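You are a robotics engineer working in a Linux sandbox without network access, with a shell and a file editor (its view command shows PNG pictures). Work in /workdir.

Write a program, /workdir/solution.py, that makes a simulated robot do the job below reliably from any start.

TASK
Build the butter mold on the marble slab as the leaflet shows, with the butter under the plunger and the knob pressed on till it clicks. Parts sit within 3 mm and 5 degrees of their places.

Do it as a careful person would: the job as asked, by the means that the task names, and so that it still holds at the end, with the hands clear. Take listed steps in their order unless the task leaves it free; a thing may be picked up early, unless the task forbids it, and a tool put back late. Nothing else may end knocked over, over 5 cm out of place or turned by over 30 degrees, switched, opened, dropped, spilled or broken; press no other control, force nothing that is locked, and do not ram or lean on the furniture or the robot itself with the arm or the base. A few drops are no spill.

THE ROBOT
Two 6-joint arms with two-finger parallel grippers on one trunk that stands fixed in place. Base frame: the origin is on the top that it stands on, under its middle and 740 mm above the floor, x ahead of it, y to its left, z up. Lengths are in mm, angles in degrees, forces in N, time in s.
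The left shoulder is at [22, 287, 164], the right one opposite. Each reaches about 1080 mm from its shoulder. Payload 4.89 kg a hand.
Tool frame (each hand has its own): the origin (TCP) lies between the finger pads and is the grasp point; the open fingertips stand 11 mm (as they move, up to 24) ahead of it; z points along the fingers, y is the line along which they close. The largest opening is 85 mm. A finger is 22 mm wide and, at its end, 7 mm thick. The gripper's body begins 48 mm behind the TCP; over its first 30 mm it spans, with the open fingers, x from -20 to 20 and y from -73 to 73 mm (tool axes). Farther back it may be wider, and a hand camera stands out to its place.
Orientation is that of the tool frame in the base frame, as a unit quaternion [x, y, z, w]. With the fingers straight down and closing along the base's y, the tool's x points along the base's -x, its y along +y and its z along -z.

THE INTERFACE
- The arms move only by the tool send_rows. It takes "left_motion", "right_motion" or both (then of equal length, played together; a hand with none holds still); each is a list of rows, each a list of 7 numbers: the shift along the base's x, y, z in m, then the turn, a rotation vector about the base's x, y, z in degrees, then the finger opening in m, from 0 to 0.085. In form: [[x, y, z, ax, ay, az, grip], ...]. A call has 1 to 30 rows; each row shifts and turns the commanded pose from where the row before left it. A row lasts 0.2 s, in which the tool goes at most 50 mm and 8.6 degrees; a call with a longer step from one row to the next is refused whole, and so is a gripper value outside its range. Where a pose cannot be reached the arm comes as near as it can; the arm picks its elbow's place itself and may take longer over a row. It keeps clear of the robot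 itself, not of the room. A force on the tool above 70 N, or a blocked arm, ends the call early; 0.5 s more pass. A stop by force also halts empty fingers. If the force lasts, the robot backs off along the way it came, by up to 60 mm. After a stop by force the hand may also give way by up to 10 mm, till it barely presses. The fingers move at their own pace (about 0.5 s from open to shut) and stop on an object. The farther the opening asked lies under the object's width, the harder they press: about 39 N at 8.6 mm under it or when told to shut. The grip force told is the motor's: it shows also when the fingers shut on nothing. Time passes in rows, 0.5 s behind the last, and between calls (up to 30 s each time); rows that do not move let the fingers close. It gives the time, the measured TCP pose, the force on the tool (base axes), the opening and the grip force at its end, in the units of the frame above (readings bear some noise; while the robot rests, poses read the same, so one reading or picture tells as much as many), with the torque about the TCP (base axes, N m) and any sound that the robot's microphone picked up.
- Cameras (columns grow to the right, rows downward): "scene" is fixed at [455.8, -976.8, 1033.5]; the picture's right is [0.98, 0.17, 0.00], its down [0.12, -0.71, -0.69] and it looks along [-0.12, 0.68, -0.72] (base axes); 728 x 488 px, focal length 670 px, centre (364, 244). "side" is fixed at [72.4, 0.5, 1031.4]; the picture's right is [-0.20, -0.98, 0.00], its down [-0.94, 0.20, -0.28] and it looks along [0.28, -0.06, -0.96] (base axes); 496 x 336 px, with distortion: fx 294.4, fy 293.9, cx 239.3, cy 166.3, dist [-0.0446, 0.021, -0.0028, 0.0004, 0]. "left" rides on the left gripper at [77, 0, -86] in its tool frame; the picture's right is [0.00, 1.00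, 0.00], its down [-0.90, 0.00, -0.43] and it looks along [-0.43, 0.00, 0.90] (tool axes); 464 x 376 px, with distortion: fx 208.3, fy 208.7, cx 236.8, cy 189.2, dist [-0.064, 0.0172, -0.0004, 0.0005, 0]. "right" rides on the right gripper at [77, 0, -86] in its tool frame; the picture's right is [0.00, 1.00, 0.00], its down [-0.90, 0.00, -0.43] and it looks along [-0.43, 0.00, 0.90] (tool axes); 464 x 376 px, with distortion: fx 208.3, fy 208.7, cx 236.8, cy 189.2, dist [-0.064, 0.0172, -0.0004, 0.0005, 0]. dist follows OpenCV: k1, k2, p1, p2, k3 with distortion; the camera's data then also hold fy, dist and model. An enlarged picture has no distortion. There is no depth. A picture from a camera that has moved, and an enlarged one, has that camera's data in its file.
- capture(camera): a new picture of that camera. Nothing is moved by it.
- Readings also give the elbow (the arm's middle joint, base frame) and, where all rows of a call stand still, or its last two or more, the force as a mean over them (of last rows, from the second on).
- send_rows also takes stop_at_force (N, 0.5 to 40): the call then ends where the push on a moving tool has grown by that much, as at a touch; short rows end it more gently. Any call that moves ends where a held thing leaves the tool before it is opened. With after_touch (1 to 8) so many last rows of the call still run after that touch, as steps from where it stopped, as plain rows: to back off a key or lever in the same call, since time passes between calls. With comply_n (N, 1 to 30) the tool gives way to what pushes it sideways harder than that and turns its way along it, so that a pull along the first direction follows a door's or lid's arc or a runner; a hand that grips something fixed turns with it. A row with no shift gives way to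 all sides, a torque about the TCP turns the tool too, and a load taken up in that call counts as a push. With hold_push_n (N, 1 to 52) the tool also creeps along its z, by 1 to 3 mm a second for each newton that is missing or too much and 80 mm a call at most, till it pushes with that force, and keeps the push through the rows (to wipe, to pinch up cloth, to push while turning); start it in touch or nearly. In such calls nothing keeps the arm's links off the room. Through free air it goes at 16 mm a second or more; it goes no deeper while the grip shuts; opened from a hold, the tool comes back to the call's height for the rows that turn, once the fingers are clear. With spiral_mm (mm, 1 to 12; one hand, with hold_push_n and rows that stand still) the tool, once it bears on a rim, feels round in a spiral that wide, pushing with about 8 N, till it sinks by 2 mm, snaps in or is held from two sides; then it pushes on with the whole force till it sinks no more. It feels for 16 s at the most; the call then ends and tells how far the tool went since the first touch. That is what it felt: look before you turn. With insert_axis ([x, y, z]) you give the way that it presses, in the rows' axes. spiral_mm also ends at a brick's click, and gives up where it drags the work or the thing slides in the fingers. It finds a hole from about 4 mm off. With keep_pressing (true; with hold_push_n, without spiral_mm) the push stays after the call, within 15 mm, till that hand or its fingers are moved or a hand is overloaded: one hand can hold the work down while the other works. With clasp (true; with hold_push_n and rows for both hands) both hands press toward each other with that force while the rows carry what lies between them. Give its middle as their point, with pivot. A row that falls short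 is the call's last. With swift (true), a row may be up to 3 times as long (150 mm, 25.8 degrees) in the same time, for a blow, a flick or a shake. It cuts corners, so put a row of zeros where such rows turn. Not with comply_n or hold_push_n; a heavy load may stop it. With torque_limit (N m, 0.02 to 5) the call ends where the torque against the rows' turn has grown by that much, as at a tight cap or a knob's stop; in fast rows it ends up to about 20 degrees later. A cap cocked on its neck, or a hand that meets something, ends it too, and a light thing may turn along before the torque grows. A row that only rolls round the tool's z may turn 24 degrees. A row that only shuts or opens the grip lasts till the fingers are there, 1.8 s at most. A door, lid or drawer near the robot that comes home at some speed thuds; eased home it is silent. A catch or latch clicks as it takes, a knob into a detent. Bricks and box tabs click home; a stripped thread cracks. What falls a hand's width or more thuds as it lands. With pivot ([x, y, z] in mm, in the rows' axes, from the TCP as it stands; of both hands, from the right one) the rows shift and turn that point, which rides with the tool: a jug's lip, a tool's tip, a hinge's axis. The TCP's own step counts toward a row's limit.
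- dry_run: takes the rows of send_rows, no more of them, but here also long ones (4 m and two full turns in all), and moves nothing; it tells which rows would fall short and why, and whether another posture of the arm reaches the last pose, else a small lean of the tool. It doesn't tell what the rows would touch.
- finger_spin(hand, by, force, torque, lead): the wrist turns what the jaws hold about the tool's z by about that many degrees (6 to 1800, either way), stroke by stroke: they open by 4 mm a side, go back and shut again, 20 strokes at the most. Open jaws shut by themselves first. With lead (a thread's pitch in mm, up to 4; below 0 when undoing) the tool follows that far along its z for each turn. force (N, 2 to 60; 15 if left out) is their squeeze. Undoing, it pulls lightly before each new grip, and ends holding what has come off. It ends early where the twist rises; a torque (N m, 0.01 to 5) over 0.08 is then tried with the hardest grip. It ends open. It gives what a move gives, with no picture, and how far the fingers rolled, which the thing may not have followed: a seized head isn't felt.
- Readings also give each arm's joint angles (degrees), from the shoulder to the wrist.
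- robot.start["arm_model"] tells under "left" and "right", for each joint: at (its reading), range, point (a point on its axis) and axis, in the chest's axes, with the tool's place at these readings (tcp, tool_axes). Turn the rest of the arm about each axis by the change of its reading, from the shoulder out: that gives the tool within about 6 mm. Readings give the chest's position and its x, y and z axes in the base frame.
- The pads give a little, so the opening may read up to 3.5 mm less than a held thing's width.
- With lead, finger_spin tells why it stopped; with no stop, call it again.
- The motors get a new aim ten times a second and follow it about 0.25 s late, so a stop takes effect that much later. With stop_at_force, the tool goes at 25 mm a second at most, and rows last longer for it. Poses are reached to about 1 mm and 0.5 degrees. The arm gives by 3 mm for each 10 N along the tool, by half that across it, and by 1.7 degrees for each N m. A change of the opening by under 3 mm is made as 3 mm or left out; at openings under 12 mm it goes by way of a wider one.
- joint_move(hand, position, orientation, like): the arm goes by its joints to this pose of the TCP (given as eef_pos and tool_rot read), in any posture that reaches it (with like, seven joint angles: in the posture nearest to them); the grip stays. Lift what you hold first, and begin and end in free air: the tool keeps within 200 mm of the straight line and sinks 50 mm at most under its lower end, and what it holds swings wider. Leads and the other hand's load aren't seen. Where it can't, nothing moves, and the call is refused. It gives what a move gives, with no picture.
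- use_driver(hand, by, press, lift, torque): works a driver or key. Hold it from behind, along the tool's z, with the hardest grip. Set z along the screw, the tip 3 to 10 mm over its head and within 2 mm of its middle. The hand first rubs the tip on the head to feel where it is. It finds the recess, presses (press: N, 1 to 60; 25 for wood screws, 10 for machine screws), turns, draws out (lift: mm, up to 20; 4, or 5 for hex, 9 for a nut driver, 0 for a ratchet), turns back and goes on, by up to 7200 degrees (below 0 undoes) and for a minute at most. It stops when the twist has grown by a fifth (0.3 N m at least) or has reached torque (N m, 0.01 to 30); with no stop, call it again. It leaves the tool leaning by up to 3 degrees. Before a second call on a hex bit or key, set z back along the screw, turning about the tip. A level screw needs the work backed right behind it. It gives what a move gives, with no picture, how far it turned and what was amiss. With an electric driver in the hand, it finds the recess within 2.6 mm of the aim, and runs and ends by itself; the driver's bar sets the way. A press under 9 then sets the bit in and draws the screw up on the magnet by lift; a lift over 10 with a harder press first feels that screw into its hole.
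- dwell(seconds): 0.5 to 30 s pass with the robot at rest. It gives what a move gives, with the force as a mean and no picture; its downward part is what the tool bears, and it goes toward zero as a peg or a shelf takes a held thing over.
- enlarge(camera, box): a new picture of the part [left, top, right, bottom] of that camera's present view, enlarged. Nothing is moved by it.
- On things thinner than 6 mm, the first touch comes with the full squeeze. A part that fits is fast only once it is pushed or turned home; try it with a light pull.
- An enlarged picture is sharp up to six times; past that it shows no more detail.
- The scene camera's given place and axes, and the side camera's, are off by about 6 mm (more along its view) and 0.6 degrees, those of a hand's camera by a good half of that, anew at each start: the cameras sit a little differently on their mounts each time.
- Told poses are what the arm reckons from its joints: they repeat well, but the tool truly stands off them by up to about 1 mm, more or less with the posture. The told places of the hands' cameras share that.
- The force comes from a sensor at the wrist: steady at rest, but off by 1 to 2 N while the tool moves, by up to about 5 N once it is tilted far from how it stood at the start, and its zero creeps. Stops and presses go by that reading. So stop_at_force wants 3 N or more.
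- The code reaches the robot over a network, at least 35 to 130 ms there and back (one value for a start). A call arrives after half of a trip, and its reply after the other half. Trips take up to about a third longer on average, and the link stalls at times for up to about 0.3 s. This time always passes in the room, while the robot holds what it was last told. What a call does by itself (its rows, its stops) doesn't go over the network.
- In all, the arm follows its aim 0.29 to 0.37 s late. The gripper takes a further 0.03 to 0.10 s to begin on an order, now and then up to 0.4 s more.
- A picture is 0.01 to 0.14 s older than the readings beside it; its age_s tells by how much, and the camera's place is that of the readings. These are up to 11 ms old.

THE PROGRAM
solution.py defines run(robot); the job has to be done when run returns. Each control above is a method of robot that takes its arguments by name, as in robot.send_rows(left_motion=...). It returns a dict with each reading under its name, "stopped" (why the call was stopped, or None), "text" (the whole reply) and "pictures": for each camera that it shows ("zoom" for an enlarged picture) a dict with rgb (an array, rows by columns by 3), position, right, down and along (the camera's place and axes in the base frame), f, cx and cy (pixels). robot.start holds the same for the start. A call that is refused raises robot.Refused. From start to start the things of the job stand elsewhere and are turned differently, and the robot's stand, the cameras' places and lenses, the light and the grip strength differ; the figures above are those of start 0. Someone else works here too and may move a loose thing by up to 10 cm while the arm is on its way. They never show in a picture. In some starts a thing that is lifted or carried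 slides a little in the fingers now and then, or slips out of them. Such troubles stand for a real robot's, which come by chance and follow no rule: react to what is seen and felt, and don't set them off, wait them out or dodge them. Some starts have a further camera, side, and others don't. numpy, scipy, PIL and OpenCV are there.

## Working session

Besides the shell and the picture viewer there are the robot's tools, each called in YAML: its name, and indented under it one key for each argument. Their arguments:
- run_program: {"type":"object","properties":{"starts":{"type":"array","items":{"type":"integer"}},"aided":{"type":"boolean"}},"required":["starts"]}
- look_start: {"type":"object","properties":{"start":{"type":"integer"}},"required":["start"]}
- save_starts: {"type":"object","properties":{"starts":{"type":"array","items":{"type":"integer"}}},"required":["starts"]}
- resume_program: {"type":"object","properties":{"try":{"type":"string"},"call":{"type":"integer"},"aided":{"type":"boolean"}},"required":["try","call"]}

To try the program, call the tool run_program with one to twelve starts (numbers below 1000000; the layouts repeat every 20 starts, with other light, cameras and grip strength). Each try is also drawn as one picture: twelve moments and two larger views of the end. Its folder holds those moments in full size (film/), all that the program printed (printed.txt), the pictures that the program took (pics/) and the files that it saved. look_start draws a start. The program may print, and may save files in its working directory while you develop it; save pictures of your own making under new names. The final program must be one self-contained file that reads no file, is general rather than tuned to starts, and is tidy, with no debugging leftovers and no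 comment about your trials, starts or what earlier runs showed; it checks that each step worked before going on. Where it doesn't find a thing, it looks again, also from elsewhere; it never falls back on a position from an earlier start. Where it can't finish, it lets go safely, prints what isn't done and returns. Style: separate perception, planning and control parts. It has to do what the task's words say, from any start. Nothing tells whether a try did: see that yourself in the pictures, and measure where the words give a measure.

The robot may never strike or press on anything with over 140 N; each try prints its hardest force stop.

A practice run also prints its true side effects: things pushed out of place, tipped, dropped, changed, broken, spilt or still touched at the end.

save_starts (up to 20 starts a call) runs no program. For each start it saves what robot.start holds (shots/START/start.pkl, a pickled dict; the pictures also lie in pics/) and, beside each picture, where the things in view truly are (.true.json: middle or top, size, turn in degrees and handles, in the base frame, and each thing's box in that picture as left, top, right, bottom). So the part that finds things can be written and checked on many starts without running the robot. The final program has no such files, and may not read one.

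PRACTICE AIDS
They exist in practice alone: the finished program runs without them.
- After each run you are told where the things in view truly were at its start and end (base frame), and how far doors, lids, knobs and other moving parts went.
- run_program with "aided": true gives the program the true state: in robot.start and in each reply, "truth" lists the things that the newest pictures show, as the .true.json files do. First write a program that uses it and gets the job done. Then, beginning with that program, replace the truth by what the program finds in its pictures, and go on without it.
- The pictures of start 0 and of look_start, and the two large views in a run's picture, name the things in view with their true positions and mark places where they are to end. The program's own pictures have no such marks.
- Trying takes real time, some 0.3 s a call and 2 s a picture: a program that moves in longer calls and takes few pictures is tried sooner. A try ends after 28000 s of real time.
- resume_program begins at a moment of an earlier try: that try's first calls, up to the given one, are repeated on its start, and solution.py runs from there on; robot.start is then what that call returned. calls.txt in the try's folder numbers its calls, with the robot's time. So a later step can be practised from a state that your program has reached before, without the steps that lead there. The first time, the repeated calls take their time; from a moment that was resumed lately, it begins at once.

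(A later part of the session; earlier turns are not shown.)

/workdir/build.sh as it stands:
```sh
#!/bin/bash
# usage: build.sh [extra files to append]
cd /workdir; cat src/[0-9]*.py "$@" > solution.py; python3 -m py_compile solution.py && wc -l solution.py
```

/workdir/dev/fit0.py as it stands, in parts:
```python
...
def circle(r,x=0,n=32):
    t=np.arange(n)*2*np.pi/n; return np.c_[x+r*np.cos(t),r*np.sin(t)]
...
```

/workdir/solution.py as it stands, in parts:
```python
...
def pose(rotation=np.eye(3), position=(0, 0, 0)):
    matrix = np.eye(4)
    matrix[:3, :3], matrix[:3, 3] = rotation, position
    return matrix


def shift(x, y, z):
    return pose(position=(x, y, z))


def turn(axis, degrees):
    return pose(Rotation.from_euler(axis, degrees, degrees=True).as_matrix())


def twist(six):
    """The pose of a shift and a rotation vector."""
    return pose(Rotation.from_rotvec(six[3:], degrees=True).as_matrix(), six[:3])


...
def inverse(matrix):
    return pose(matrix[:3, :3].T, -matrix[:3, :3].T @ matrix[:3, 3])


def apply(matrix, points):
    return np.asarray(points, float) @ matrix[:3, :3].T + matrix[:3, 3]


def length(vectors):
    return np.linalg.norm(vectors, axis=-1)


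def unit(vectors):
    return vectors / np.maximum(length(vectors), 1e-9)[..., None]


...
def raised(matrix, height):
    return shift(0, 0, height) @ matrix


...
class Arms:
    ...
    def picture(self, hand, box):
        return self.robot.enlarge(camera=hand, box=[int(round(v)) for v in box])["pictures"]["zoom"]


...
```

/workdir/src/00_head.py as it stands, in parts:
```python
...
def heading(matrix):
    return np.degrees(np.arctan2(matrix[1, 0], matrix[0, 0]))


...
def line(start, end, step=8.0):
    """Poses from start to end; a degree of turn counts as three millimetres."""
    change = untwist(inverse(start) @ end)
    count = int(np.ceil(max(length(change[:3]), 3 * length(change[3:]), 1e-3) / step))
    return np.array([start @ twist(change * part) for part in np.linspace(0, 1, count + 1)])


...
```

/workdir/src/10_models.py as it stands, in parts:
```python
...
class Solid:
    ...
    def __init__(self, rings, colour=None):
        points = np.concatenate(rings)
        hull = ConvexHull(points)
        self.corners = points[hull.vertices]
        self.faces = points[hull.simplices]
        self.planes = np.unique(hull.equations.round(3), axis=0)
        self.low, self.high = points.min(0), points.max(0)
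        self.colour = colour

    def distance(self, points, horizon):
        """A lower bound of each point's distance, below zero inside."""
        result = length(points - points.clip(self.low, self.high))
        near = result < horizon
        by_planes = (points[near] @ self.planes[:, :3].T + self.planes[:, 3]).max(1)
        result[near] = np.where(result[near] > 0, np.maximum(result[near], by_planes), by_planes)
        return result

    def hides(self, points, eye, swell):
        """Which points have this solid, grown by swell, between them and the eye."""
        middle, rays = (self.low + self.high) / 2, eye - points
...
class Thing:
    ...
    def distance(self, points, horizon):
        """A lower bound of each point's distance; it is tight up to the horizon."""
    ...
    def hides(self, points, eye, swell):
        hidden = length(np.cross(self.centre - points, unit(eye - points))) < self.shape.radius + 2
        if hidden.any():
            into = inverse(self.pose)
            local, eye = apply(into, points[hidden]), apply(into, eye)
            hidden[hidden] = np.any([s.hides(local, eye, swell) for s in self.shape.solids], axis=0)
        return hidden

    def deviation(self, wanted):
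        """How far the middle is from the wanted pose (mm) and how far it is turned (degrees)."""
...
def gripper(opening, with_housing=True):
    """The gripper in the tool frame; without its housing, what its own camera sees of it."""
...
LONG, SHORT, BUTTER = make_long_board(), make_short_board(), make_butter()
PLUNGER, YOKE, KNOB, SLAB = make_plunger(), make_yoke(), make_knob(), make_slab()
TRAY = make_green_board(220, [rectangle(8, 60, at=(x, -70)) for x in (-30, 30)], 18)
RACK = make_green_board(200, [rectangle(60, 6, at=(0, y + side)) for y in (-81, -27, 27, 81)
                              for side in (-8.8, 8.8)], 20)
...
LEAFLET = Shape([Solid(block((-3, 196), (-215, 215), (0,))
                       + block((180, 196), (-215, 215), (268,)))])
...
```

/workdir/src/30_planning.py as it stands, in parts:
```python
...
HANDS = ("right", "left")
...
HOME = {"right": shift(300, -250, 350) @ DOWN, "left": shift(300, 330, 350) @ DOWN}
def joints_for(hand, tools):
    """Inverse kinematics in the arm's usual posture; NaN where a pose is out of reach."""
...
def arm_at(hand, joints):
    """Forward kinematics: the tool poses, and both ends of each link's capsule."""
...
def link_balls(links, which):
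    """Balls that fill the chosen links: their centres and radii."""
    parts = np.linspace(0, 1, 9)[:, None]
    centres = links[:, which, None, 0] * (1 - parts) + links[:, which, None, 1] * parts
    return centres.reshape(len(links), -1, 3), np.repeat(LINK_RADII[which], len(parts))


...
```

```bash
cd /workdir && cat > src/20_perception.py <<'E'
# ======================================================================================
# Perception
# ======================================================================================

# Each material's brightness range, and its redness and yellowness at the brightness levels.
LEVELS = (12, 35, 80, 140, 210)
MATERIALS = {
    "light": ((18, 255), (0.24, 0.23, 0.18, 0.14, 0.08), (0.39, 0.39, 0.30, 0.24, 0.18)),
    "dark": ((0, 140), (0.50, 0.43, 0.36, 0.28, 0.25), (0.42, 0.39, 0.23, 0.17, 0.15)),
    "butter": ((30, 255), (0.18, 0.17, 0.15, 0.11, 0.05), (0.60, 0.60, 0.59, 0.55, 0.40)),
    "white": ((55, 255), (0.09, 0.09, 0.05, 0.02, 0.00), (0.13, 0.13, 0.06, 0.02, 0.00)),
    "green": ((0, 150), (-0.11, -0.15, -0.17, -0.18, -0.18), (0.19, 0.13, 0.07, 0.05, 0.05)),
    "table": ((0, 120), (0.21, 0.19, 0.14, 0.12, 0.12), (0.18, 0.16, 0.09, 0.08, 0.08)),
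    "black": ((0, 50), (0.05, 0.05, 0.05, 0.05, 0.05), (0.05, 0.05, 0.05, 0.05, 0.05)),
}
# How far a fit may move a pose: shifts along and turns about x, y and z.
FREE = np.array([20, 20, 20, 20, 20, 20.0])
LEVEL = np.array([20, 20, 0.01, 0.01, 0.01, 20])
SNUG = np.array([0.2, 0.2, 0.2, 0.2, 0.2, 0.2])
FIXED = np.full(6, 0.001)
ARM_ERROR = np.array([0.15, 0.15, 0.15, 0.03, 0.03, 0.03])
MOUNT_ERROR = np.array([2, 2, 2, 0.2, 0.2, 0.2])
COARSE, FINE = (9, 7, 5, 3.5, 2.5, 1.5, 1), (3.5, 2.5, 1.5, 1, 0.7)


def materials_of(rgb):
    """For each material, the pixels that look most like it."""
    red, green, blue = np.log(rgb + 6).transpose(2, 0, 1)
    misfits = []
    for (darkest, brightest), redness, yellowness in MATERIALS.values():
        a = red - green - np.interp(rgb[..., 1], LEVELS, redness)
        b = green - blue - np.interp(rgb[..., 1], LEVELS, yellowness)
        light = green - green.clip(np.log(darkest + 6), np.log(brightest + 6))
        misfits.append(a * a - 1.3 * a * b + b * b + 0.1 * light * light)
    best = np.argmin(misfits, axis=0)
    return {name: best == index for index, name in enumerate(MATERIALS)}


def white_balance(rgb):
    """The gains that make the brightest things, the slab and the leaflet, a light grey."""
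    pixels = rgb.reshape(-1, 3)[rgb.max(2).ravel() < 252]
    return 200 / np.median(pixels[pixels.min(1) >= np.percentile(pixels.min(1), 96)], axis=0)


class View:
    """A hand camera's picture, with the camera's pose and the robot's parts that block it."""

    def __init__(self, picture, gains, mount, screens):
        axes = np.array([picture["right"], picture["down"], picture["along"]]).T
        self.told = pose(Rotation.from_matrix(axes).as_matrix(), picture["position"])
        self.pose, self.screens = self.told @ mount, screens
        self.focal, self.middle = picture["f"], np.array([picture["cx"], picture["cy"]]) - 0.5
        self.rgb = cv2.GaussianBlur((picture["rgb"] * gains).astype(np.float32), (0, 0), 0.8)
        self.size = np.array(self.rgb.shape[1::-1])
        self.masks = materials_of(self.rgb)

    @property
    def eye(self):
        return self.pose[:3, 3]

    def project(self, points):
        local = apply(inverse(self.pose), points)
        return self.middle + self.focal * local[..., :2] / np.maximum(local[..., 2:], 1)

    def scale(self, point):
        """Pixels per millimetre at the point."""
        return self.focal / max(apply(inverse(self.pose), point)[2], 30)

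    def rays(self, pixels):
        """The pixels' directions in the camera's frame."""
        flat = (np.asarray(pixels) - self.middle) / self.focal
        return np.concatenate([flat, np.ones_like(flat[..., :1])], -1)

    def onto_level(self, pixels, height):
        rays = self.rays(pixels) @ self.pose[:3, :3].T
        return self.eye + rays * (height - self.eye[2]) / np.minimum(rays[..., 2:], -1e-3)

    def shows(self, points, others):
        """Which points lie in the picture with no other thing in front of them."""
        pixels = self.project(points)
        shown = np.all((pixels > 3) & (pixels < self.size - 4), axis=1)
        for things, swell in ((self.screens, 1.5), (others, -1.0)):
            for thing in things:
                shown[shown] = ~thing.hides(points[shown], self.eye, swell)
        return shown

    def outlines(self, thing, colour=None):
        """The outline of each of the thing's solids, in pixels."""
        pixels = [self.project(apply(thing.pose, solid.corners)) for solid in thing.shape.solids
                  if colour in (None, solid.colour)]
        return [cv2.convexHull(p.clip(-2000, 2000).astype(np.float32))[:, 0] for p in pixels]

    def cover(self, things, colour=None):
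        return painted([outline for thing in things for outline in self.outlines(thing, colour)],
                       self.size)


def painted(outlines, size):
    mask = np.zeros(size[::-1], np.uint8)
    for outline in outlines:
        cv2.fillConvexPoly(mask, (outline * 8).round().astype(np.int32), 1, shift=3)
    return mask


def grown(mask, pixels):
    """The mask widened by so many pixels, or narrowed where they are below zero."""
    kernel = cv2.getStructuringElement(cv2.MORPH_ELLIPSE, (2 * int(np.ceil(abs(pixels))) + 1,) * 2)
    return (cv2.dilate if pixels > 0 else cv2.erode)(mask.astype(np.uint8), kernel) > 0


def sampled(image, pixels):
    x, y = pixels.astype(np.float32).transpose(2, 0, 1)
    return cv2.remap(image, x, y, cv2.INTER_LINEAR, borderMode=cv2.BORDER_REPLICATE)


@dataclass
class Matches:
    """Marks of a shape, and for each the plane through the eye in which its edge was seen."""
    marks: np.ndarray
    planes: np.ndarray
    weights: np.ndarray
    offsets: np.ndarray
    on_outline: np.ndarray


def match_edges(thing, view, others, reach):
    """Looks across each visible edge of the thing for the nearest strong change of colour."""
    shape = thing.shape
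    toward = apply(inverse(thing.pose), view.eye) - shape.marks
    left, right = (toward * shape.left).sum(1) > 0, (toward * shape.right).sum(1) > 0
    keep = (left != right) | (left & shape.sharp & (reach < 6))
    keep[keep] = view.shows(apply(thing.pose, shape.marks[keep]), others)
    keep[keep] = ~thing.hides(apply(thing.pose, shape.marks[keep]), view.eye, -0.25)
    if keep.sum() < 5:
        return None
    marks, on_outline = shape.marks[keep], (left != right)[keep]
    pixels, onward, outward = (view.project(apply(thing.pose, marks + 0.1 * step)) for step in
                               (0, shape.tangents[keep], (shape.left + shape.right)[keep]))
    along = unit(onward - pixels)
    across = along[:, ::-1] * [-1, 1]
    across *= np.where((across * (outward - pixels)).sum(1) < 0, -1, 1)[:, None]

    scale = view.scale(thing.centre)
    span = max(2.0, reach * scale)
    steps = np.arange(-np.ceil(span) - 2, np.ceil(span) + 2.1, 0.5)
    lines = pixels[:, None] + steps[:, None] * across[:, None]
    colours = sum(sampled(view.rgb, lines + side * along[:, None]) for side in (-1.5, 0, 1.5)) / 3
    own = sampled(view.masks[shape.colour].astype(np.float32), lines)
    change = length(colours[:, 2:] - colours[:, :-2])
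    before, peak, after = change[:, 2:-4], change[:, 3:-3], change[:, 4:-2]
    leaving = (own[:, :-8] - own[:, 8:]).clip(0, 1) * on_outline[:, None]
    scores = (np.sqrt(peak) * (peak >= before) * (peak >= after) * (peak > 3)
              * np.exp(-(steps[4:-4] / span) ** 2) * (1 + min(reach, 4) * leaving))
    best = np.arange(len(marks)), scores.argmax(1)
    before, peak, after = before[best], peak[best], after[best]
    offsets = steps[4:-4][best[1]] + 0.25 * (
        (before - after) / np.minimum(before - 2 * peak + after, -1e-6)).clip(-1, 1)
    found = pixels + offsets[:, None] * across
    planes = unit(np.cross(view.rays(found), view.rays(found + along)))
    return Matches(marks, planes, (scores[best] > 0) * np.minimum(peak / 12, 1), offsets / scale,
                   on_outline)


def fit(freedoms, views, scenery, reaches, camera_freedom=ARM_ERROR, one_mount=False):
    """Moves the things, each within its freedom, until their edges lie on those in the views.

    The cameras' poses give a little too: each by itself, or with one_mount all in the same way.
    """
    things = list(freedoms)
    slots = [len(things) + (0 if one_mount else index) for index in range(len(views))]
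    spreads = np.concatenate([*freedoms.values()] + [camera_freedom] * len(set(slots)))
    moved, cameras = np.zeros(len(spreads)), [view.pose for view in views]
    for reach in reaches:
        found = [(index, slot, view, match_edges(
            thing, view, [other for other in scenery if other is not thing], reach))
            for index, thing in enumerate(things) for slot, view in zip(slots, views)]
        for _ in range(3):
            normal, gradient = np.diag(spreads ** -2.0), moved / spreads ** 2
            for index, slot, view, matches in found:
                if matches is None:
                    continue
                thing, scale = things[index], view.scale(things[index].centre)
                points = apply(thing.pose, matches.marks)
                local = apply(inverse(view.pose), points)
                planes = matches.planes @ view.pose[:3, :3].T
                errors = (local * matches.planes).sum(1)
                slopes = np.c_[planes, np.radians(np.cross(points - thing.centre, planes)),
                               -matches.planes, -np.radians(np.cross(local, matches.planes))]
                leeway = max(reach / 4, 0.5 / scale)
                weights = matches.weights / (1 + (errors / leeway) ** 2) * min(scale, 2.0) ** 2 / 4
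                columns = np.r_[6 * index:6 * index + 6, 6 * slot:6 * slot + 6]
                normal[np.ix_(columns, columns)] += (slopes.T * weights) @ slopes
                gradient[columns] += slopes.T @ (weights * errors)
            step = -np.linalg.solve(normal, gradient)
            moved += step
            for thing, six in zip(things, step.reshape(-1, 6)):
                thing.pose = shift(*thing.centre) @ twist(six) @ shift(*-thing.centre) @ thing.pose
            for view, camera, slot in zip(views, cameras, slots):
                view.pose = camera @ twist(moved[6 * slot:6 * slot + 6])


def agreement(thing, views, scenery):
    """From 0 to 1, how well edges and colours bear the pose out; None if too little is shown."""
    others = [other for other in scenery if other is not thing]
    scores, weights = [], []
    for view in views:
        matches = match_edges(thing, view, others, 1.0)
        if matches is None or len(matches.marks) < 15:
            continue
        scale = view.scale(thing.centre)
        edges = np.mean((matches.weights > 0.3) & (abs(matches.offsets) < max(0.7, 1 / scale)))
        colours = []
        for solid in thing.shape.solids:
            points = apply(thing.pose, solid.inside)
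            x, y = view.project(points[view.shows(points, others)]).round().astype(int).T
            colours += list(view.masks[solid.colour][y, x])
        scores.append(edges * (np.mean(colours) if colours else 0))
        weights.append(len(matches.marks))
    return np.average(scores, weights=weights) if scores else None


def evidence_for(colour, view, known, wall):
    """Per pixel: 1 for that colour, -1 for the background, 0 where known things are in the way."""
    evidence = np.where(view.masks[colour], 1, -1).astype(np.float32)
    ground = view.onto_level(np.dstack(np.meshgrid(*map(np.arange, view.size))), 20)
    evidence[(ground[..., 0] > wall) | (ground[..., 0] < -80) | (abs(ground[..., 1]) > 600)] = -1
    explained = view.cover(known, colour) | view.cover(view.screens)
    explained |= view.cover([thing for thing in known if thing.shape is LEAFLET])
    evidence[grown(explained, 3 * view.scale(ground[tuple(view.size[::-1] // 2)]))] = 0
    return evidence


def blobs_in(evidence, least_area):
    """The middles of the larger patches of the colour."""
    patches = grown(grown(evidence > 0, -1), 2).astype(np.uint8)
    _, _, stats, middles = cv2.connectedComponentsWithStats(patches)
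    areas = stats[1:, cv2.CC_STAT_AREA]
    return [middles[1 + index] for index in np.argsort(-areas)[:6] if areas[index] > least_area]


def slide_outline(thing, view, evidence, reach):
    """Slides the thing's outline over the evidence: the best score, and its middle's pixel then."""
    scale = view.scale(thing.centre)
    shrink = min(1.0, 26 / (thing.shape.radius * scale))
    outlines = [outline * shrink for outline in view.outlines(thing, thing.shape.colour)]
    rim, slack = max(2, 5 * scale * shrink), int(reach * scale * shrink) + 1
    corner = np.floor(np.concatenate(outlines).min(0) - rim - 1)
    size = (np.concatenate(outlines).max(0) + rim + 3 - corner).astype(int).clip(max=300)
    inside = painted([outline - corner for outline in outlines], size) > 0
    around = grown(inside, rim) & ~inside
    template = inside / max(inside.sum(), 1) - around / max(around.sum(), 1)
    patch = cv2.warpAffine(evidence, np.c_[np.eye(2) * shrink, slack - corner],
                           tuple(map(int, size + 2 * slack)))
    _, score, _, place = cv2.minMaxLoc(cv2.matchTemplate(patch, template.astype(np.float32),
                                                         cv2.TM_CCORR))
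    return score / 2, view.project(thing.centre) + (np.array(place) - slack) / shrink


def resting_poses(shape, support):
    """The ways in which the shape may lie on a level support, with its middle over the origin."""
    for rest in shape.rests:
        for yaw in range(0, 360, 10):
            turned = turn("z", yaw) @ rest @ shift(*-shape.centre)
            yield raised(turned, support - apply(turned, shape.corners)[:, 2].min())


def candidates(name, shape, view, known, wall, support=4.0):
    """Poses in which the shape explains a patch of its colour, the likeliest first."""
    evidence = evidence_for(shape.colour, view, known, wall)
    smooth, found = cv2.GaussianBlur(evidence, (0, 0), 0.7), []
    for pixel in blobs_in(evidence, 0.25 * (shape.radius * view.scale(
            view.onto_level(view.size / 2, 20))) ** 2):
        tried = []
        for lying in resting_poses(shape, support):
            height = apply(lying, shape.centre)[2]
            thing = Thing(name, shape, shift(*view.onto_level(pixel, height)[:2], 0) @ lying)
            for reach in (0.6 * shape.radius, 6):
                score, middle = slide_outline(thing, view, smooth, reach)
                thing.pose = shift(*view.onto_level(middle, height)[:2], 0) @ lying
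            tried.append((score, thing))
        found += distinct(tried, 3)
    return distinct(found, 8)


def distinct(scored, count):
    """The best of the scored things, leaving out those that lie like a better one."""
    kept = []
    for score, thing in sorted(scored, key=lambda pair: -pair[0]):
        if len(kept) < count and all(distance > 15 or degrees > 24 for distance, degrees in
                                     (thing.deviation(other.pose) for _, other in kept)):
            kept.append((score, thing))
    return kept


E
python3 - <<'E'
import re
s=open('/workdir/src/10_models.py').read()
s=s.replace('''        self.colour = colour

''','''        self.colour = colour

    @functools.cached_property
    def inside(self):
        """Points well inside, on a grid."""
        counts = np.ceil((self.high - self.low) / 9).astype(int)
        axes = [low + (high - low) * (np.arange(n) + 0.5) / n
                for low, high, n in zip(self.low, self.high, counts)]
        grid = np.array(list(itertools.product(*axes)))
        return grid[self.distance(grid, 1) < -2]

''',1)
open('/workdir/src/10_models.py','w').write(s)
E
cat > dev/h.py <<'E'
import sys,pickle,glob,time; sys.path.insert(0,'/workdir')
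from solution import *
np.set_printoptions(precision=2,suppress=True,linewidth=170)
SH={'marble slab':SLAB,'long mold board':LONG,'short mold board':SHORT,'cold butter block':BUTTER,'butter plunger':PLUNGER,'mold yoke':YOKE,'plunger knob':KNOB,'green rack board':RACK,'green parts board':TRAY}
def files(pat='runs/00[78]_start*/D.pkl'): return sorted(glob.glob(pat),key=lambda f:int(f.split('start')[1].split('/')[0]))
def truth(D):
    out=[]
    for t in D['truth']:
        if t['name'] in SH: s=SH[t['name']]; th=Thing(t['name'],s,shift(*t['centre'])@turn('z',t['yaw'])@shift(*-s.centre)); th.tilt=t['tilt']; out.append(th)
        if 'leaflet' in t['name']: th=Thing('leaflet',LEAFLET,shift(t['centre'][0],t['centre'][1],0)@turn('z',t['yaw']+90)@shift(-96,0,0)); th.tilt=0; out.append(th)
    return out
def mk(D,k,mount=None):
    P=D[k]; h=P['hand']
    v=View(P,white_balance(D['wide_'+h]['rgb']),np.eye(4) if mount is None else mount[h],[Thing('g',gripper(85,False),P['tool']),Thing('g',gripper(85),P['other'])]); v.raw=P['rgb']; return v
def overlay(v,things,scenery=(),sc=1):
    im=cv2.resize(np.clip(v.rgb*1.2,0,255).astype(np.uint8),None,fx=sc,fy=sc,interpolation=cv2.INTER_CUBIC)
    for t in things:
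        m=match_edges(t,v,[o for o in scenery if o is not t],1.0)
        if m is None: continue
        good=(m.weights>.3)&(abs(m.offsets)<max(.7,1/v.scale(t.centre)))
        for p,g in zip(v.project(apply(t.pose,m.marks)),good): cv2.circle(im,tuple(((p+.5)*sc-.5).round().astype(int).tolist()),1 if sc>1 else 0,(0,255,255) if g else (255,0,255),-1 if sc>1 else 2)
    return im
def montage(ims,cols,out='/tmp/m.png'):
    h=max(i.shape[0] for i in ims); w=max(i.shape[1] for i in ims); M=np.zeros((h*((len(ims)+cols-1)//cols),w*cols,3),np.uint8)
    for n,i in enumerate(ims): M[n//cols*h:n//cols*h+i.shape[0],n%cols*w:n%cols*w+i.shape[1]]=i
    cv2.imwrite(out,M[...,::-1])
PAL=dict(light=(240,190,110),dark=(200,30,0),butter=(255,255,0),white=(255,255,255),green=(0,150,0),table=(70,70,90),black=(0,0,0))
def classes(v):
    im=np.zeros(v.rgb.shape,np.uint8)
    for k,m in v.masks.items(): im[m]=PAL[k]
    return im
E
./build.sh; cat > dev/t1.py <<'E'
from h import *
ims=[]
for f in files()[4:9:4]:
    D=pickle.load(open(f,'rb'))
    for k in ['wide_right','wide_left','slab_right1','butter plunger1_right0','mold yoke2_right0','plunger knob3_right1','long mold board0_left0','short mold board1_left1']:
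        if k in D: ims.append(classes(mk(D,k)))
montage(ims,4)
E
export OMP_NUM_THREADS=1; python3 dev/t1.py
```

```text
1096 solution.py
```

View /tmp/m.png

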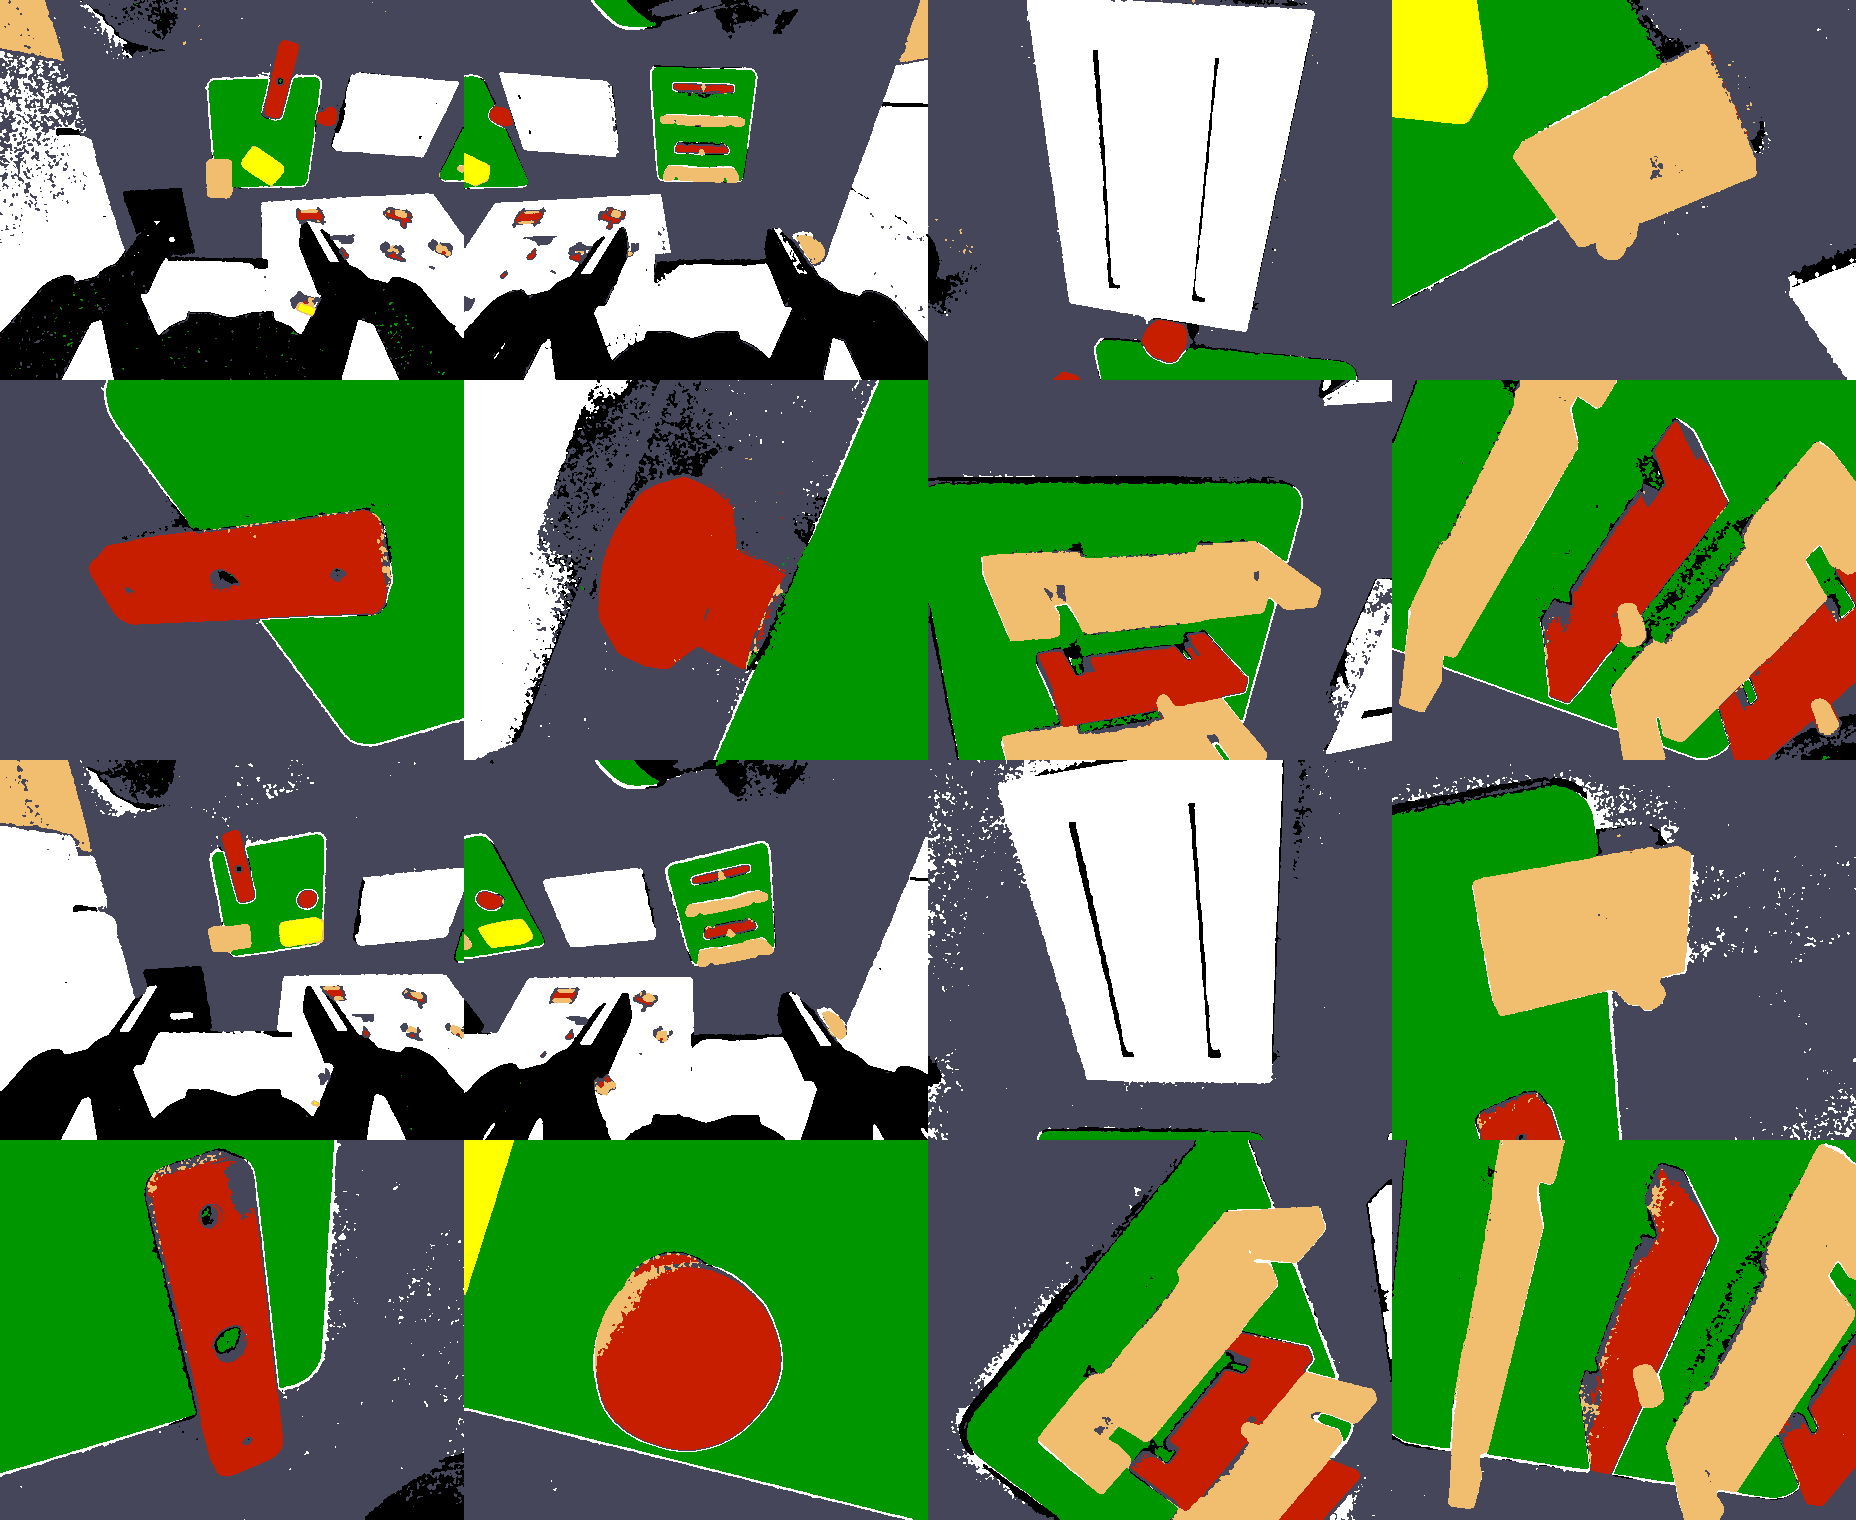

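```bash
cd /workdir && cat > dev/t2.py <<'E'
from h import *
D=pickle.load(open('runs/008_start21/D.pkl','rb'))
for t in D['truth']: print(t['name'],t['centre'],t['yaw'],t['tilt'],t['size'])
T=truth(D); lf=[t for t in T if t.shape is LEAFLET][0]
for k,P in D.items():
    if k=='truth': continue
    links=arm_at(P['hand'],joints_for(P['hand'],P['tool']))[1]; b=link_balls(links,np.arange(9))
    print(k,P['tool'][:3,3],'grip',lf.distance(apply(P['tool'],gripper(85).skin),300).min().round(),'arm',(lf.distance(b[0][0],400)-b[1]).min().round())
E
export OMP_NUM_THREADS=1; python3 dev/t2.py; head -12 runs/008_start21/calls.txt | cut -c1-200;  python3 -c "
import pickle;s=pickle.load(open('shots/1/start.pkl','rb'));print(s['left_eef_pos'],s['right_eef_pos'])"
```

```text
marble slab [281.0, 60.0, 14.0] -97.0 0 [190.0, 140.0, 28.0]
long mold board [379.0, 349.0, 38.0] -84.0 0 [150.0, 10.0, 60.0]
short mold board [326.0, 344.0, 42.0] -84.0 0 [104.0, 10.0, 68.0]
long mold board [272.0, 338.0, 38.0] -84.0 0 [150.0, 10.0, 60.0]
short mold board [218.0, 333.0, 42.0] -84.0 0 [104.0, 10.0, 68.0]
cold butter block [345.0, -165.0, 23.0] -179.0 0 [84.0, 48.0, 30.0]
butter plunger [393.0, -273.0, 40.0] -7.0 9 [88.0, 52.0, 67.0]
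mold yoke [184.0, -288.0, 14.0] 160.0 0 [132.0, 36.0, 12.0]
plunger knob [356.0, -89.0, 26.0] 151.0 0 [38.0, 38.0, 36.0]
butter mold leaflet [536.0, 93.0, 133.0] -90.0 0 [420.0, 193.0, 265.0]
ball of twine [576.0, 610.0, 35.0] -160.0 0 [73.0, 73.0, 70.0]
green rack board [299.0, 341.0, 10.0] -84.0 0 [200.0, 230.0, 20.0]
notebook [531.0, -450.0, 7.0] -86.0 0 [155.0, 210.0, 13.0]
green parts board [266.0, -188.0, 9.0] -90.0 0 [220.0, 230.0, 18.0]
butter mold leaflet [528.0, 90.0, 133.0] -92.0 0 [420.0, 193.0, 265.0]
wide_right [ 300.7 -249.1  350.5] grip 295.0 arm 346.0
half0_right [ 300.7 -249.1  350.5] grip 295.0 arm 346.0
half1_right [ 300.7 -249.1  350.5] grip 295.0 arm 346.0
wide_left [300.  330.3 350.2] grip 296.0 arm 318.0
half0_left [300.  330.3 350.2] grip 296.0 arm 318.0
half1_left [300.  330.3 350.2] grip 296.0 arm 318.0
slab_right0 [254.8  60.1 200.9] grip 249.0 arm 342.0
slab_right1 [318.9  60.4 201.4] grip 156.0 arm 222.0
slab_right2 [277.4 -67.7 169.9] grip 173.0 arm 236.0
cold butter block0_right0 [ 387.2 -146.4  193.8] grip 93.0 arm 141.0
cold butter block0_right1 [ 345.1 -242.5  196.2] grip 129.0 arm 164.0
butter plunger1_right0 [ 412.1 -230.5  210.3] grip 60.0 arm 135.0
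butter plunger1_right1 [ 401.  -346.1  199.8] grip 172.0 arm 248.0
mold yoke2_right0 [ 226.6 -268.7  183.5] grip 220.0 arm 267.0
mold yoke2_right1 [ 247.6 -428.1  126.1] grip 277.0 arm 264.0
plunger knob3_right0 [428.5 -80.9 185.3] grip 49.0 arm 92.0
plunger knob3_right1 [ 385.7 -223.8  157.5] grip 90.0 arm 119.0
slab_left0 [246.2  27.9 197.9] grip 244.0 arm 318.0
slab_left1 [381.8 156.6 157.4] grip 105.0 arm 142.0
slab_left2 [318.   59.3 199.9] grip 156.0 arm 221.0
long mold board0_left0 [387.6 421.  199.1] grip 127.0 arm 150.0
long mold board0_left1 [422.9 329.5 208.1] grip 72.0 arm 119.0
short mold board1_left0 [334.  416.3 202.4] grip 125.0 arm 197.0
short mold board1_left1 [368.1 325.6 212.9] grip 119.0 arm 167.0
1 2.9 s send_rows
2 5.5 s send_rows
3 5.6 s enlarge
4 5.7 s enlarge
5 5.7 s enlarge
6 5.8 s enlarge
7 5.9 s enlarge
8 5.9 s enlarge
9 9.5 s send_rows
10 9.5 s enlarge
11 13.9 s send_rows
12 13.9 s enlarge
[456.7, 325.1, 329.6] [543.5, -137.5, 310.7]
```

View /workdir/runs/008_start21/film.png

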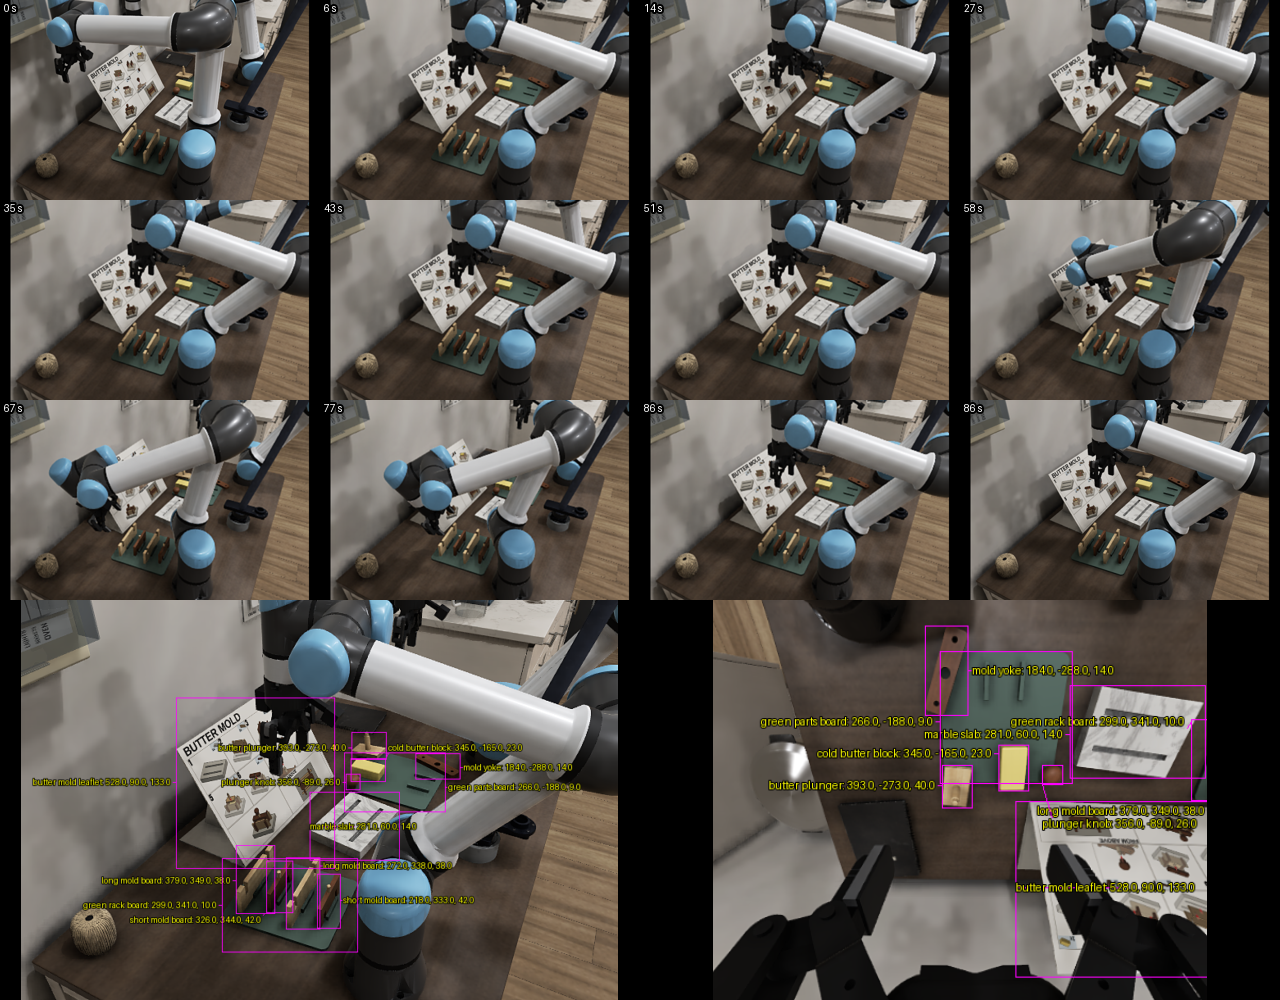

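```bash
cd /workdir && python3 - <<'E'
s=open('/workdir/src/20_perception.py').read()
s=s.replace('"white": ((55, 255)','"white": ((95, 255)').replace('"black": ((0, 50), (0.05, 0.05, 0.05, 0.05, 0.05), (0.05, 0.05, 0.05, 0.05, 0.05))','"grey": ((0, 95), (0.05, 0.05, 0.05, 0.05, 0.05), (0.05, 0.05, 0.05, 0.05, 0.05))')
s+='''def find_leaflet(views):
    """Finds the leaflet by its foot, a long step from the table to white paper; or None."""
    across = np.linspace(-200, 200, 21)
    paper = [(x, y, 1.4 * x) for x in (4, 10) for y in across]
    table = [(-x, y, 0) for x in (4, 12) for y in across]
    beside = [(x, side * y, 1.4 * x) for x in (4, 8, 12) for y in (218, 230) for side in (1, -1)]
    signs = np.repeat([1, -1], [len(paper), len(table + beside)])
    places = np.array(list(itertools.product(range(300, 720, 4), range(-300, 300, 8), [0])))
    tried = []
    for yaw in range(-24, 25, 3):
        probes = places[:, None] + apply(turn("z", yaw), paper + table + beside)
        votes = 0
        for view in views:
            evidence = np.where(view.masks["white"], 1, -1) * (1 - view.cover(view.screens))
            votes += sampled(np.pad(evidence, 1).astype(np.float32), view.project(probes) + 1)
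        scores = np.sign(votes) @ signs / len(signs)
        tried.append((scores.max(), yaw, places[scores.argmax()]))
    score, yaw, place = max(tried, key=lambda entry: entry[0])
    return Thing("leaflet", LEAFLET, shift(*place) @ turn("z", yaw)) if score > 0.6 else None


'''
open('/workdir/src/20_perception.py','w').write(s)
E
./build.sh; cat > dev/t3.py <<'E'
from h import *
for f in files():
    D=pickle.load(open(f,'rb')); T=truth(D); t0=time.time()
    V=[mk(D,'wide_'+h) for h in HANDS]
    lf=find_leaflet(V); tl=[t for t in T if t.shape is LEAFLET]
    print(f,'leaflet',lf and [(lf.pose[:2,3]-t.pose[:2,3],round(heading(lf.pose)-heading(t.pose))) for t in tl],round(time.time()-t0,1))
E
export OMP_NUM_THREADS=1; python3 dev/t3.py
```

```text
1117 solution.py
runs/007_start20/D.pkl leaflet [(array([-5.,  4.]), 0)] 1.2
runs/008_start21/D.pkl leaflet [(array([-8.,  7.]), -3), (array([-0.06,  6.65]), -1)] 1.3
runs/008_start22/D.pkl leaflet [(array([-3.13,  2.02]), 0)] 1.3
runs/008_start23/D.pkl leaflet [(array([-3.,  8.]), 0)] 1.3
runs/007_start24/D.pkl leaflet [(array([-1.23, -3.3 ]), -1)] 1.7
runs/008_start25/D.pkl leaflet [(array([-3.01,  4.68]), -1)] 1.4
runs/008_start26/D.pkl leaflet [(array([6., 4.]), 0)] 1.4
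runs/007_start28/D.pkl leaflet [(array([-4.13,  0.98]), 0)] 1.3
runs/008_start29/D.pkl leaflet [(array([5., 2.]), 0)] 1.3
runs/008_start30/D.pkl leaflet [(array([-1.01, -6.68]), 1)] 1.4
runs/008_start31/D.pkl leaflet [(array([-3.01, -2.68]), 1)] 1.2
runs/008_start33/D.pkl leaflet [(array([-8.13, -4.02]), 0)] 1.3
runs/008_start35/D.pkl leaflet [(array([-3.06,  2.35]), 1)] 1.3
runs/008_start36/D.pkl leaflet [(array([-1.01,  5.68]), -1)] 1.4
runs/007_start37/D.pkl leaflet [(array([-0.01,  1.68]), -1)] 1.3
runs/008_start39/D.pkl leaflet [(array([ 0.99, -3.68]), 1)] 1.3
```

save_starts:
  starts: [21]

```text
shots/21: start.pkl, pics/000_scene.true.json, pics/000_right.true.json, pics/000_left.true.json, pics/000_side.true.json
```

```bash
cd /workdir && cat > dev/t4.py <<'E'
from h import *
import json
for s in list(range(20))+[21]:
    d=pickle.load(open(f'shots/{s}/start.pkl','rb'))
    lf=[t for f in glob.glob(f'shots/{s}/pics/*.true.json') for t in json.load(open(f))['things'] if 'leaflet' in t['name']][0]
    L=Thing('leaflet',LEAFLET,shift(lf['centre'][0],lf['centre'][1],0)@turn('z',lf['yaw']+90)@shift(-96,0,0))
    out=[]
    for h in HANDS:
        T=pose(Rotation.from_quat(d[h+'_tool_rot']).as_matrix(),d[h+'_eef_pos'])
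        out.append((T[:3,3].round(),round(min(L.distance(apply(x,gripper(85).skin),300).min() for x in line(T,HOME[h])))))
    print(s,lf['centre'],out)
E
export OMP_NUM_THREADS=1; python3 dev/t4.py
```

```text
0 [597.0, -40.0, 133.0] [(array([ 639., -353.,  286.]), 42), (array([543., 140., 269.]), 99)]
1 [536.0, 93.0, 133.0] [(array([ 544., -138.,  311.]), 72), (array([457., 325., 330.]), 154)]
2 [539.0, 111.0, 133.0] [(array([553., -93., 284.]), 58), (array([444., 344., 308.]), 143)]
3 [591.0, -28.0, 133.0] [(array([ 544., -141.,  268.]), 93), (array([554., 251., 288.]), 96)]
4 [545.0, 30.0, 133.0] [(array([558., -61., 249.]), 35), (array([474., 300., 254.]), 91)]
5 [595.0, 65.0, 133.0] [(array([ 551., -102.,  281.]), 99), (array([543., 343., 330.]), 128)]
6 [538.0, 80.0, 133.0] [(array([ 591., -170.,  307.]), 33), (array([588., 394., 355.]), 87)]
7 [554.0, 27.0, 133.0] [(array([ 566., -182.,  256.]), 35), (array([508., 239., 319.]), 123)]
8 [548.0, 86.0, 133.0] [(array([555., -87., 302.]), 59), (array([504., 406., 341.]), 143)]
9 [599.0, 90.0, 133.0] [(array([474., -12., 352.]), 205), (array([526., 548., 336.]), 178)]
10 [505.0, 9.0, 133.0] [(array([ 519., -213.,  278.]), 46), (array([528., 188., 278.]), 43)]
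11 [603.0, -27.0, 133.0] [(array([ 595., -145.,  300.]), 77), (array([593., 266., 306.]), 87)]
12 [546.0, 85.0, 133.0] [(array([ 541., -149.,  350.]), 108), (array([472., 304., 333.]), 148)]
13 [540.0, 35.0, 133.0] [(array([ 543., -141.,  354.]), 91), (array([500., 255., 282.]), 103)]
14 [541.0, 21.0, 133.0] [(array([475.,  -7., 271.]), 108), (array([559., 405., 285.]), 104)]
15 [535.0, -27.0, 133.0] [(array([ 443., -344.,  301.]), 156), (array([537., 164., 248.]), 35)]
16 [541.0, 64.0, 133.0] [(array([ 545., -129.,  324.]), 85), (array([544., 411., 319.]), 88)]
17 [556.0, 108.0, 133.0] [(array([559., -48., 281.]), 61), (array([456., 327., 315.]), 160)]
18 [602.0, 78.0, 133.0] [(array([474., -16., 271.]), 162), (array([453., 463., 263.]), 170)]
19 [543.0, 30.0, 133.0] [(array([559., -42., 270.]), 40), (array([450., 336., 263.]), 132)]
21 [536.0, 93.0, 133.0] [(array([ 614., -108.,  270.]), -8), (array([578., 380., 314.]), 45)]
```

```bash
cd /workdir && cat > dev/t5.py <<'E'
from h import *
import json
ims=[]
for s,c in ((21,'scene'),(0,'scene'),(3,'scene'),(9,'scene')):
    d=pickle.load(open(f'shots/{s}/start.pkl','rb'))
    lf=[t for f in glob.glob(f'shots/{s}/pics/*.true.json') for t in json.load(open(f))['things'] if 'leaflet' in t['name']][0]
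    L=shift(lf['centre'][0],lf['centre'][1],0)@turn('z',lf['yaw']+90)@shift(-96,0,0)
    P=d['pictures'][c]; R=np.array([P['right'],P['down'],P['along']])
    def pr(X):
        q=(apply(L,X)-P['position'])@R.T; u=q[:,:2]/q[:,2:]
        if 'dist' in P and P['dist'] is not None: r2=(u**2).sum(1,keepdims=True); u=u*(1+P['dist'][0]*r2+P['dist'][1]*r2**2)
        return u*P['f']+[P['cx'],P['cy']]
    im=cv2.resize(P['rgb'],None,fx=2,fy=2,interpolation=cv2.INTER_CUBIC)
    for y in (-210,210):
        for top,col in ((185,(0,255,255)),(130,(255,0,0))): cv2.polylines(im,[(pr([(0,y,0),(top,y,265),(193,y,0)])*2).astype(np.int32)],False,col,1)
    m=(pr([(96,0,130)])[0]*2).astype(int); x0,y0=max(0,m[0]-400),max(0,m[1]-300)
    ims.append(im[y0:y0+600,x0:x0+800])
montage(ims,2)
E
export OMP_NUM_THREADS=1; python3 dev/t5.py
```

```text
(no output)
```

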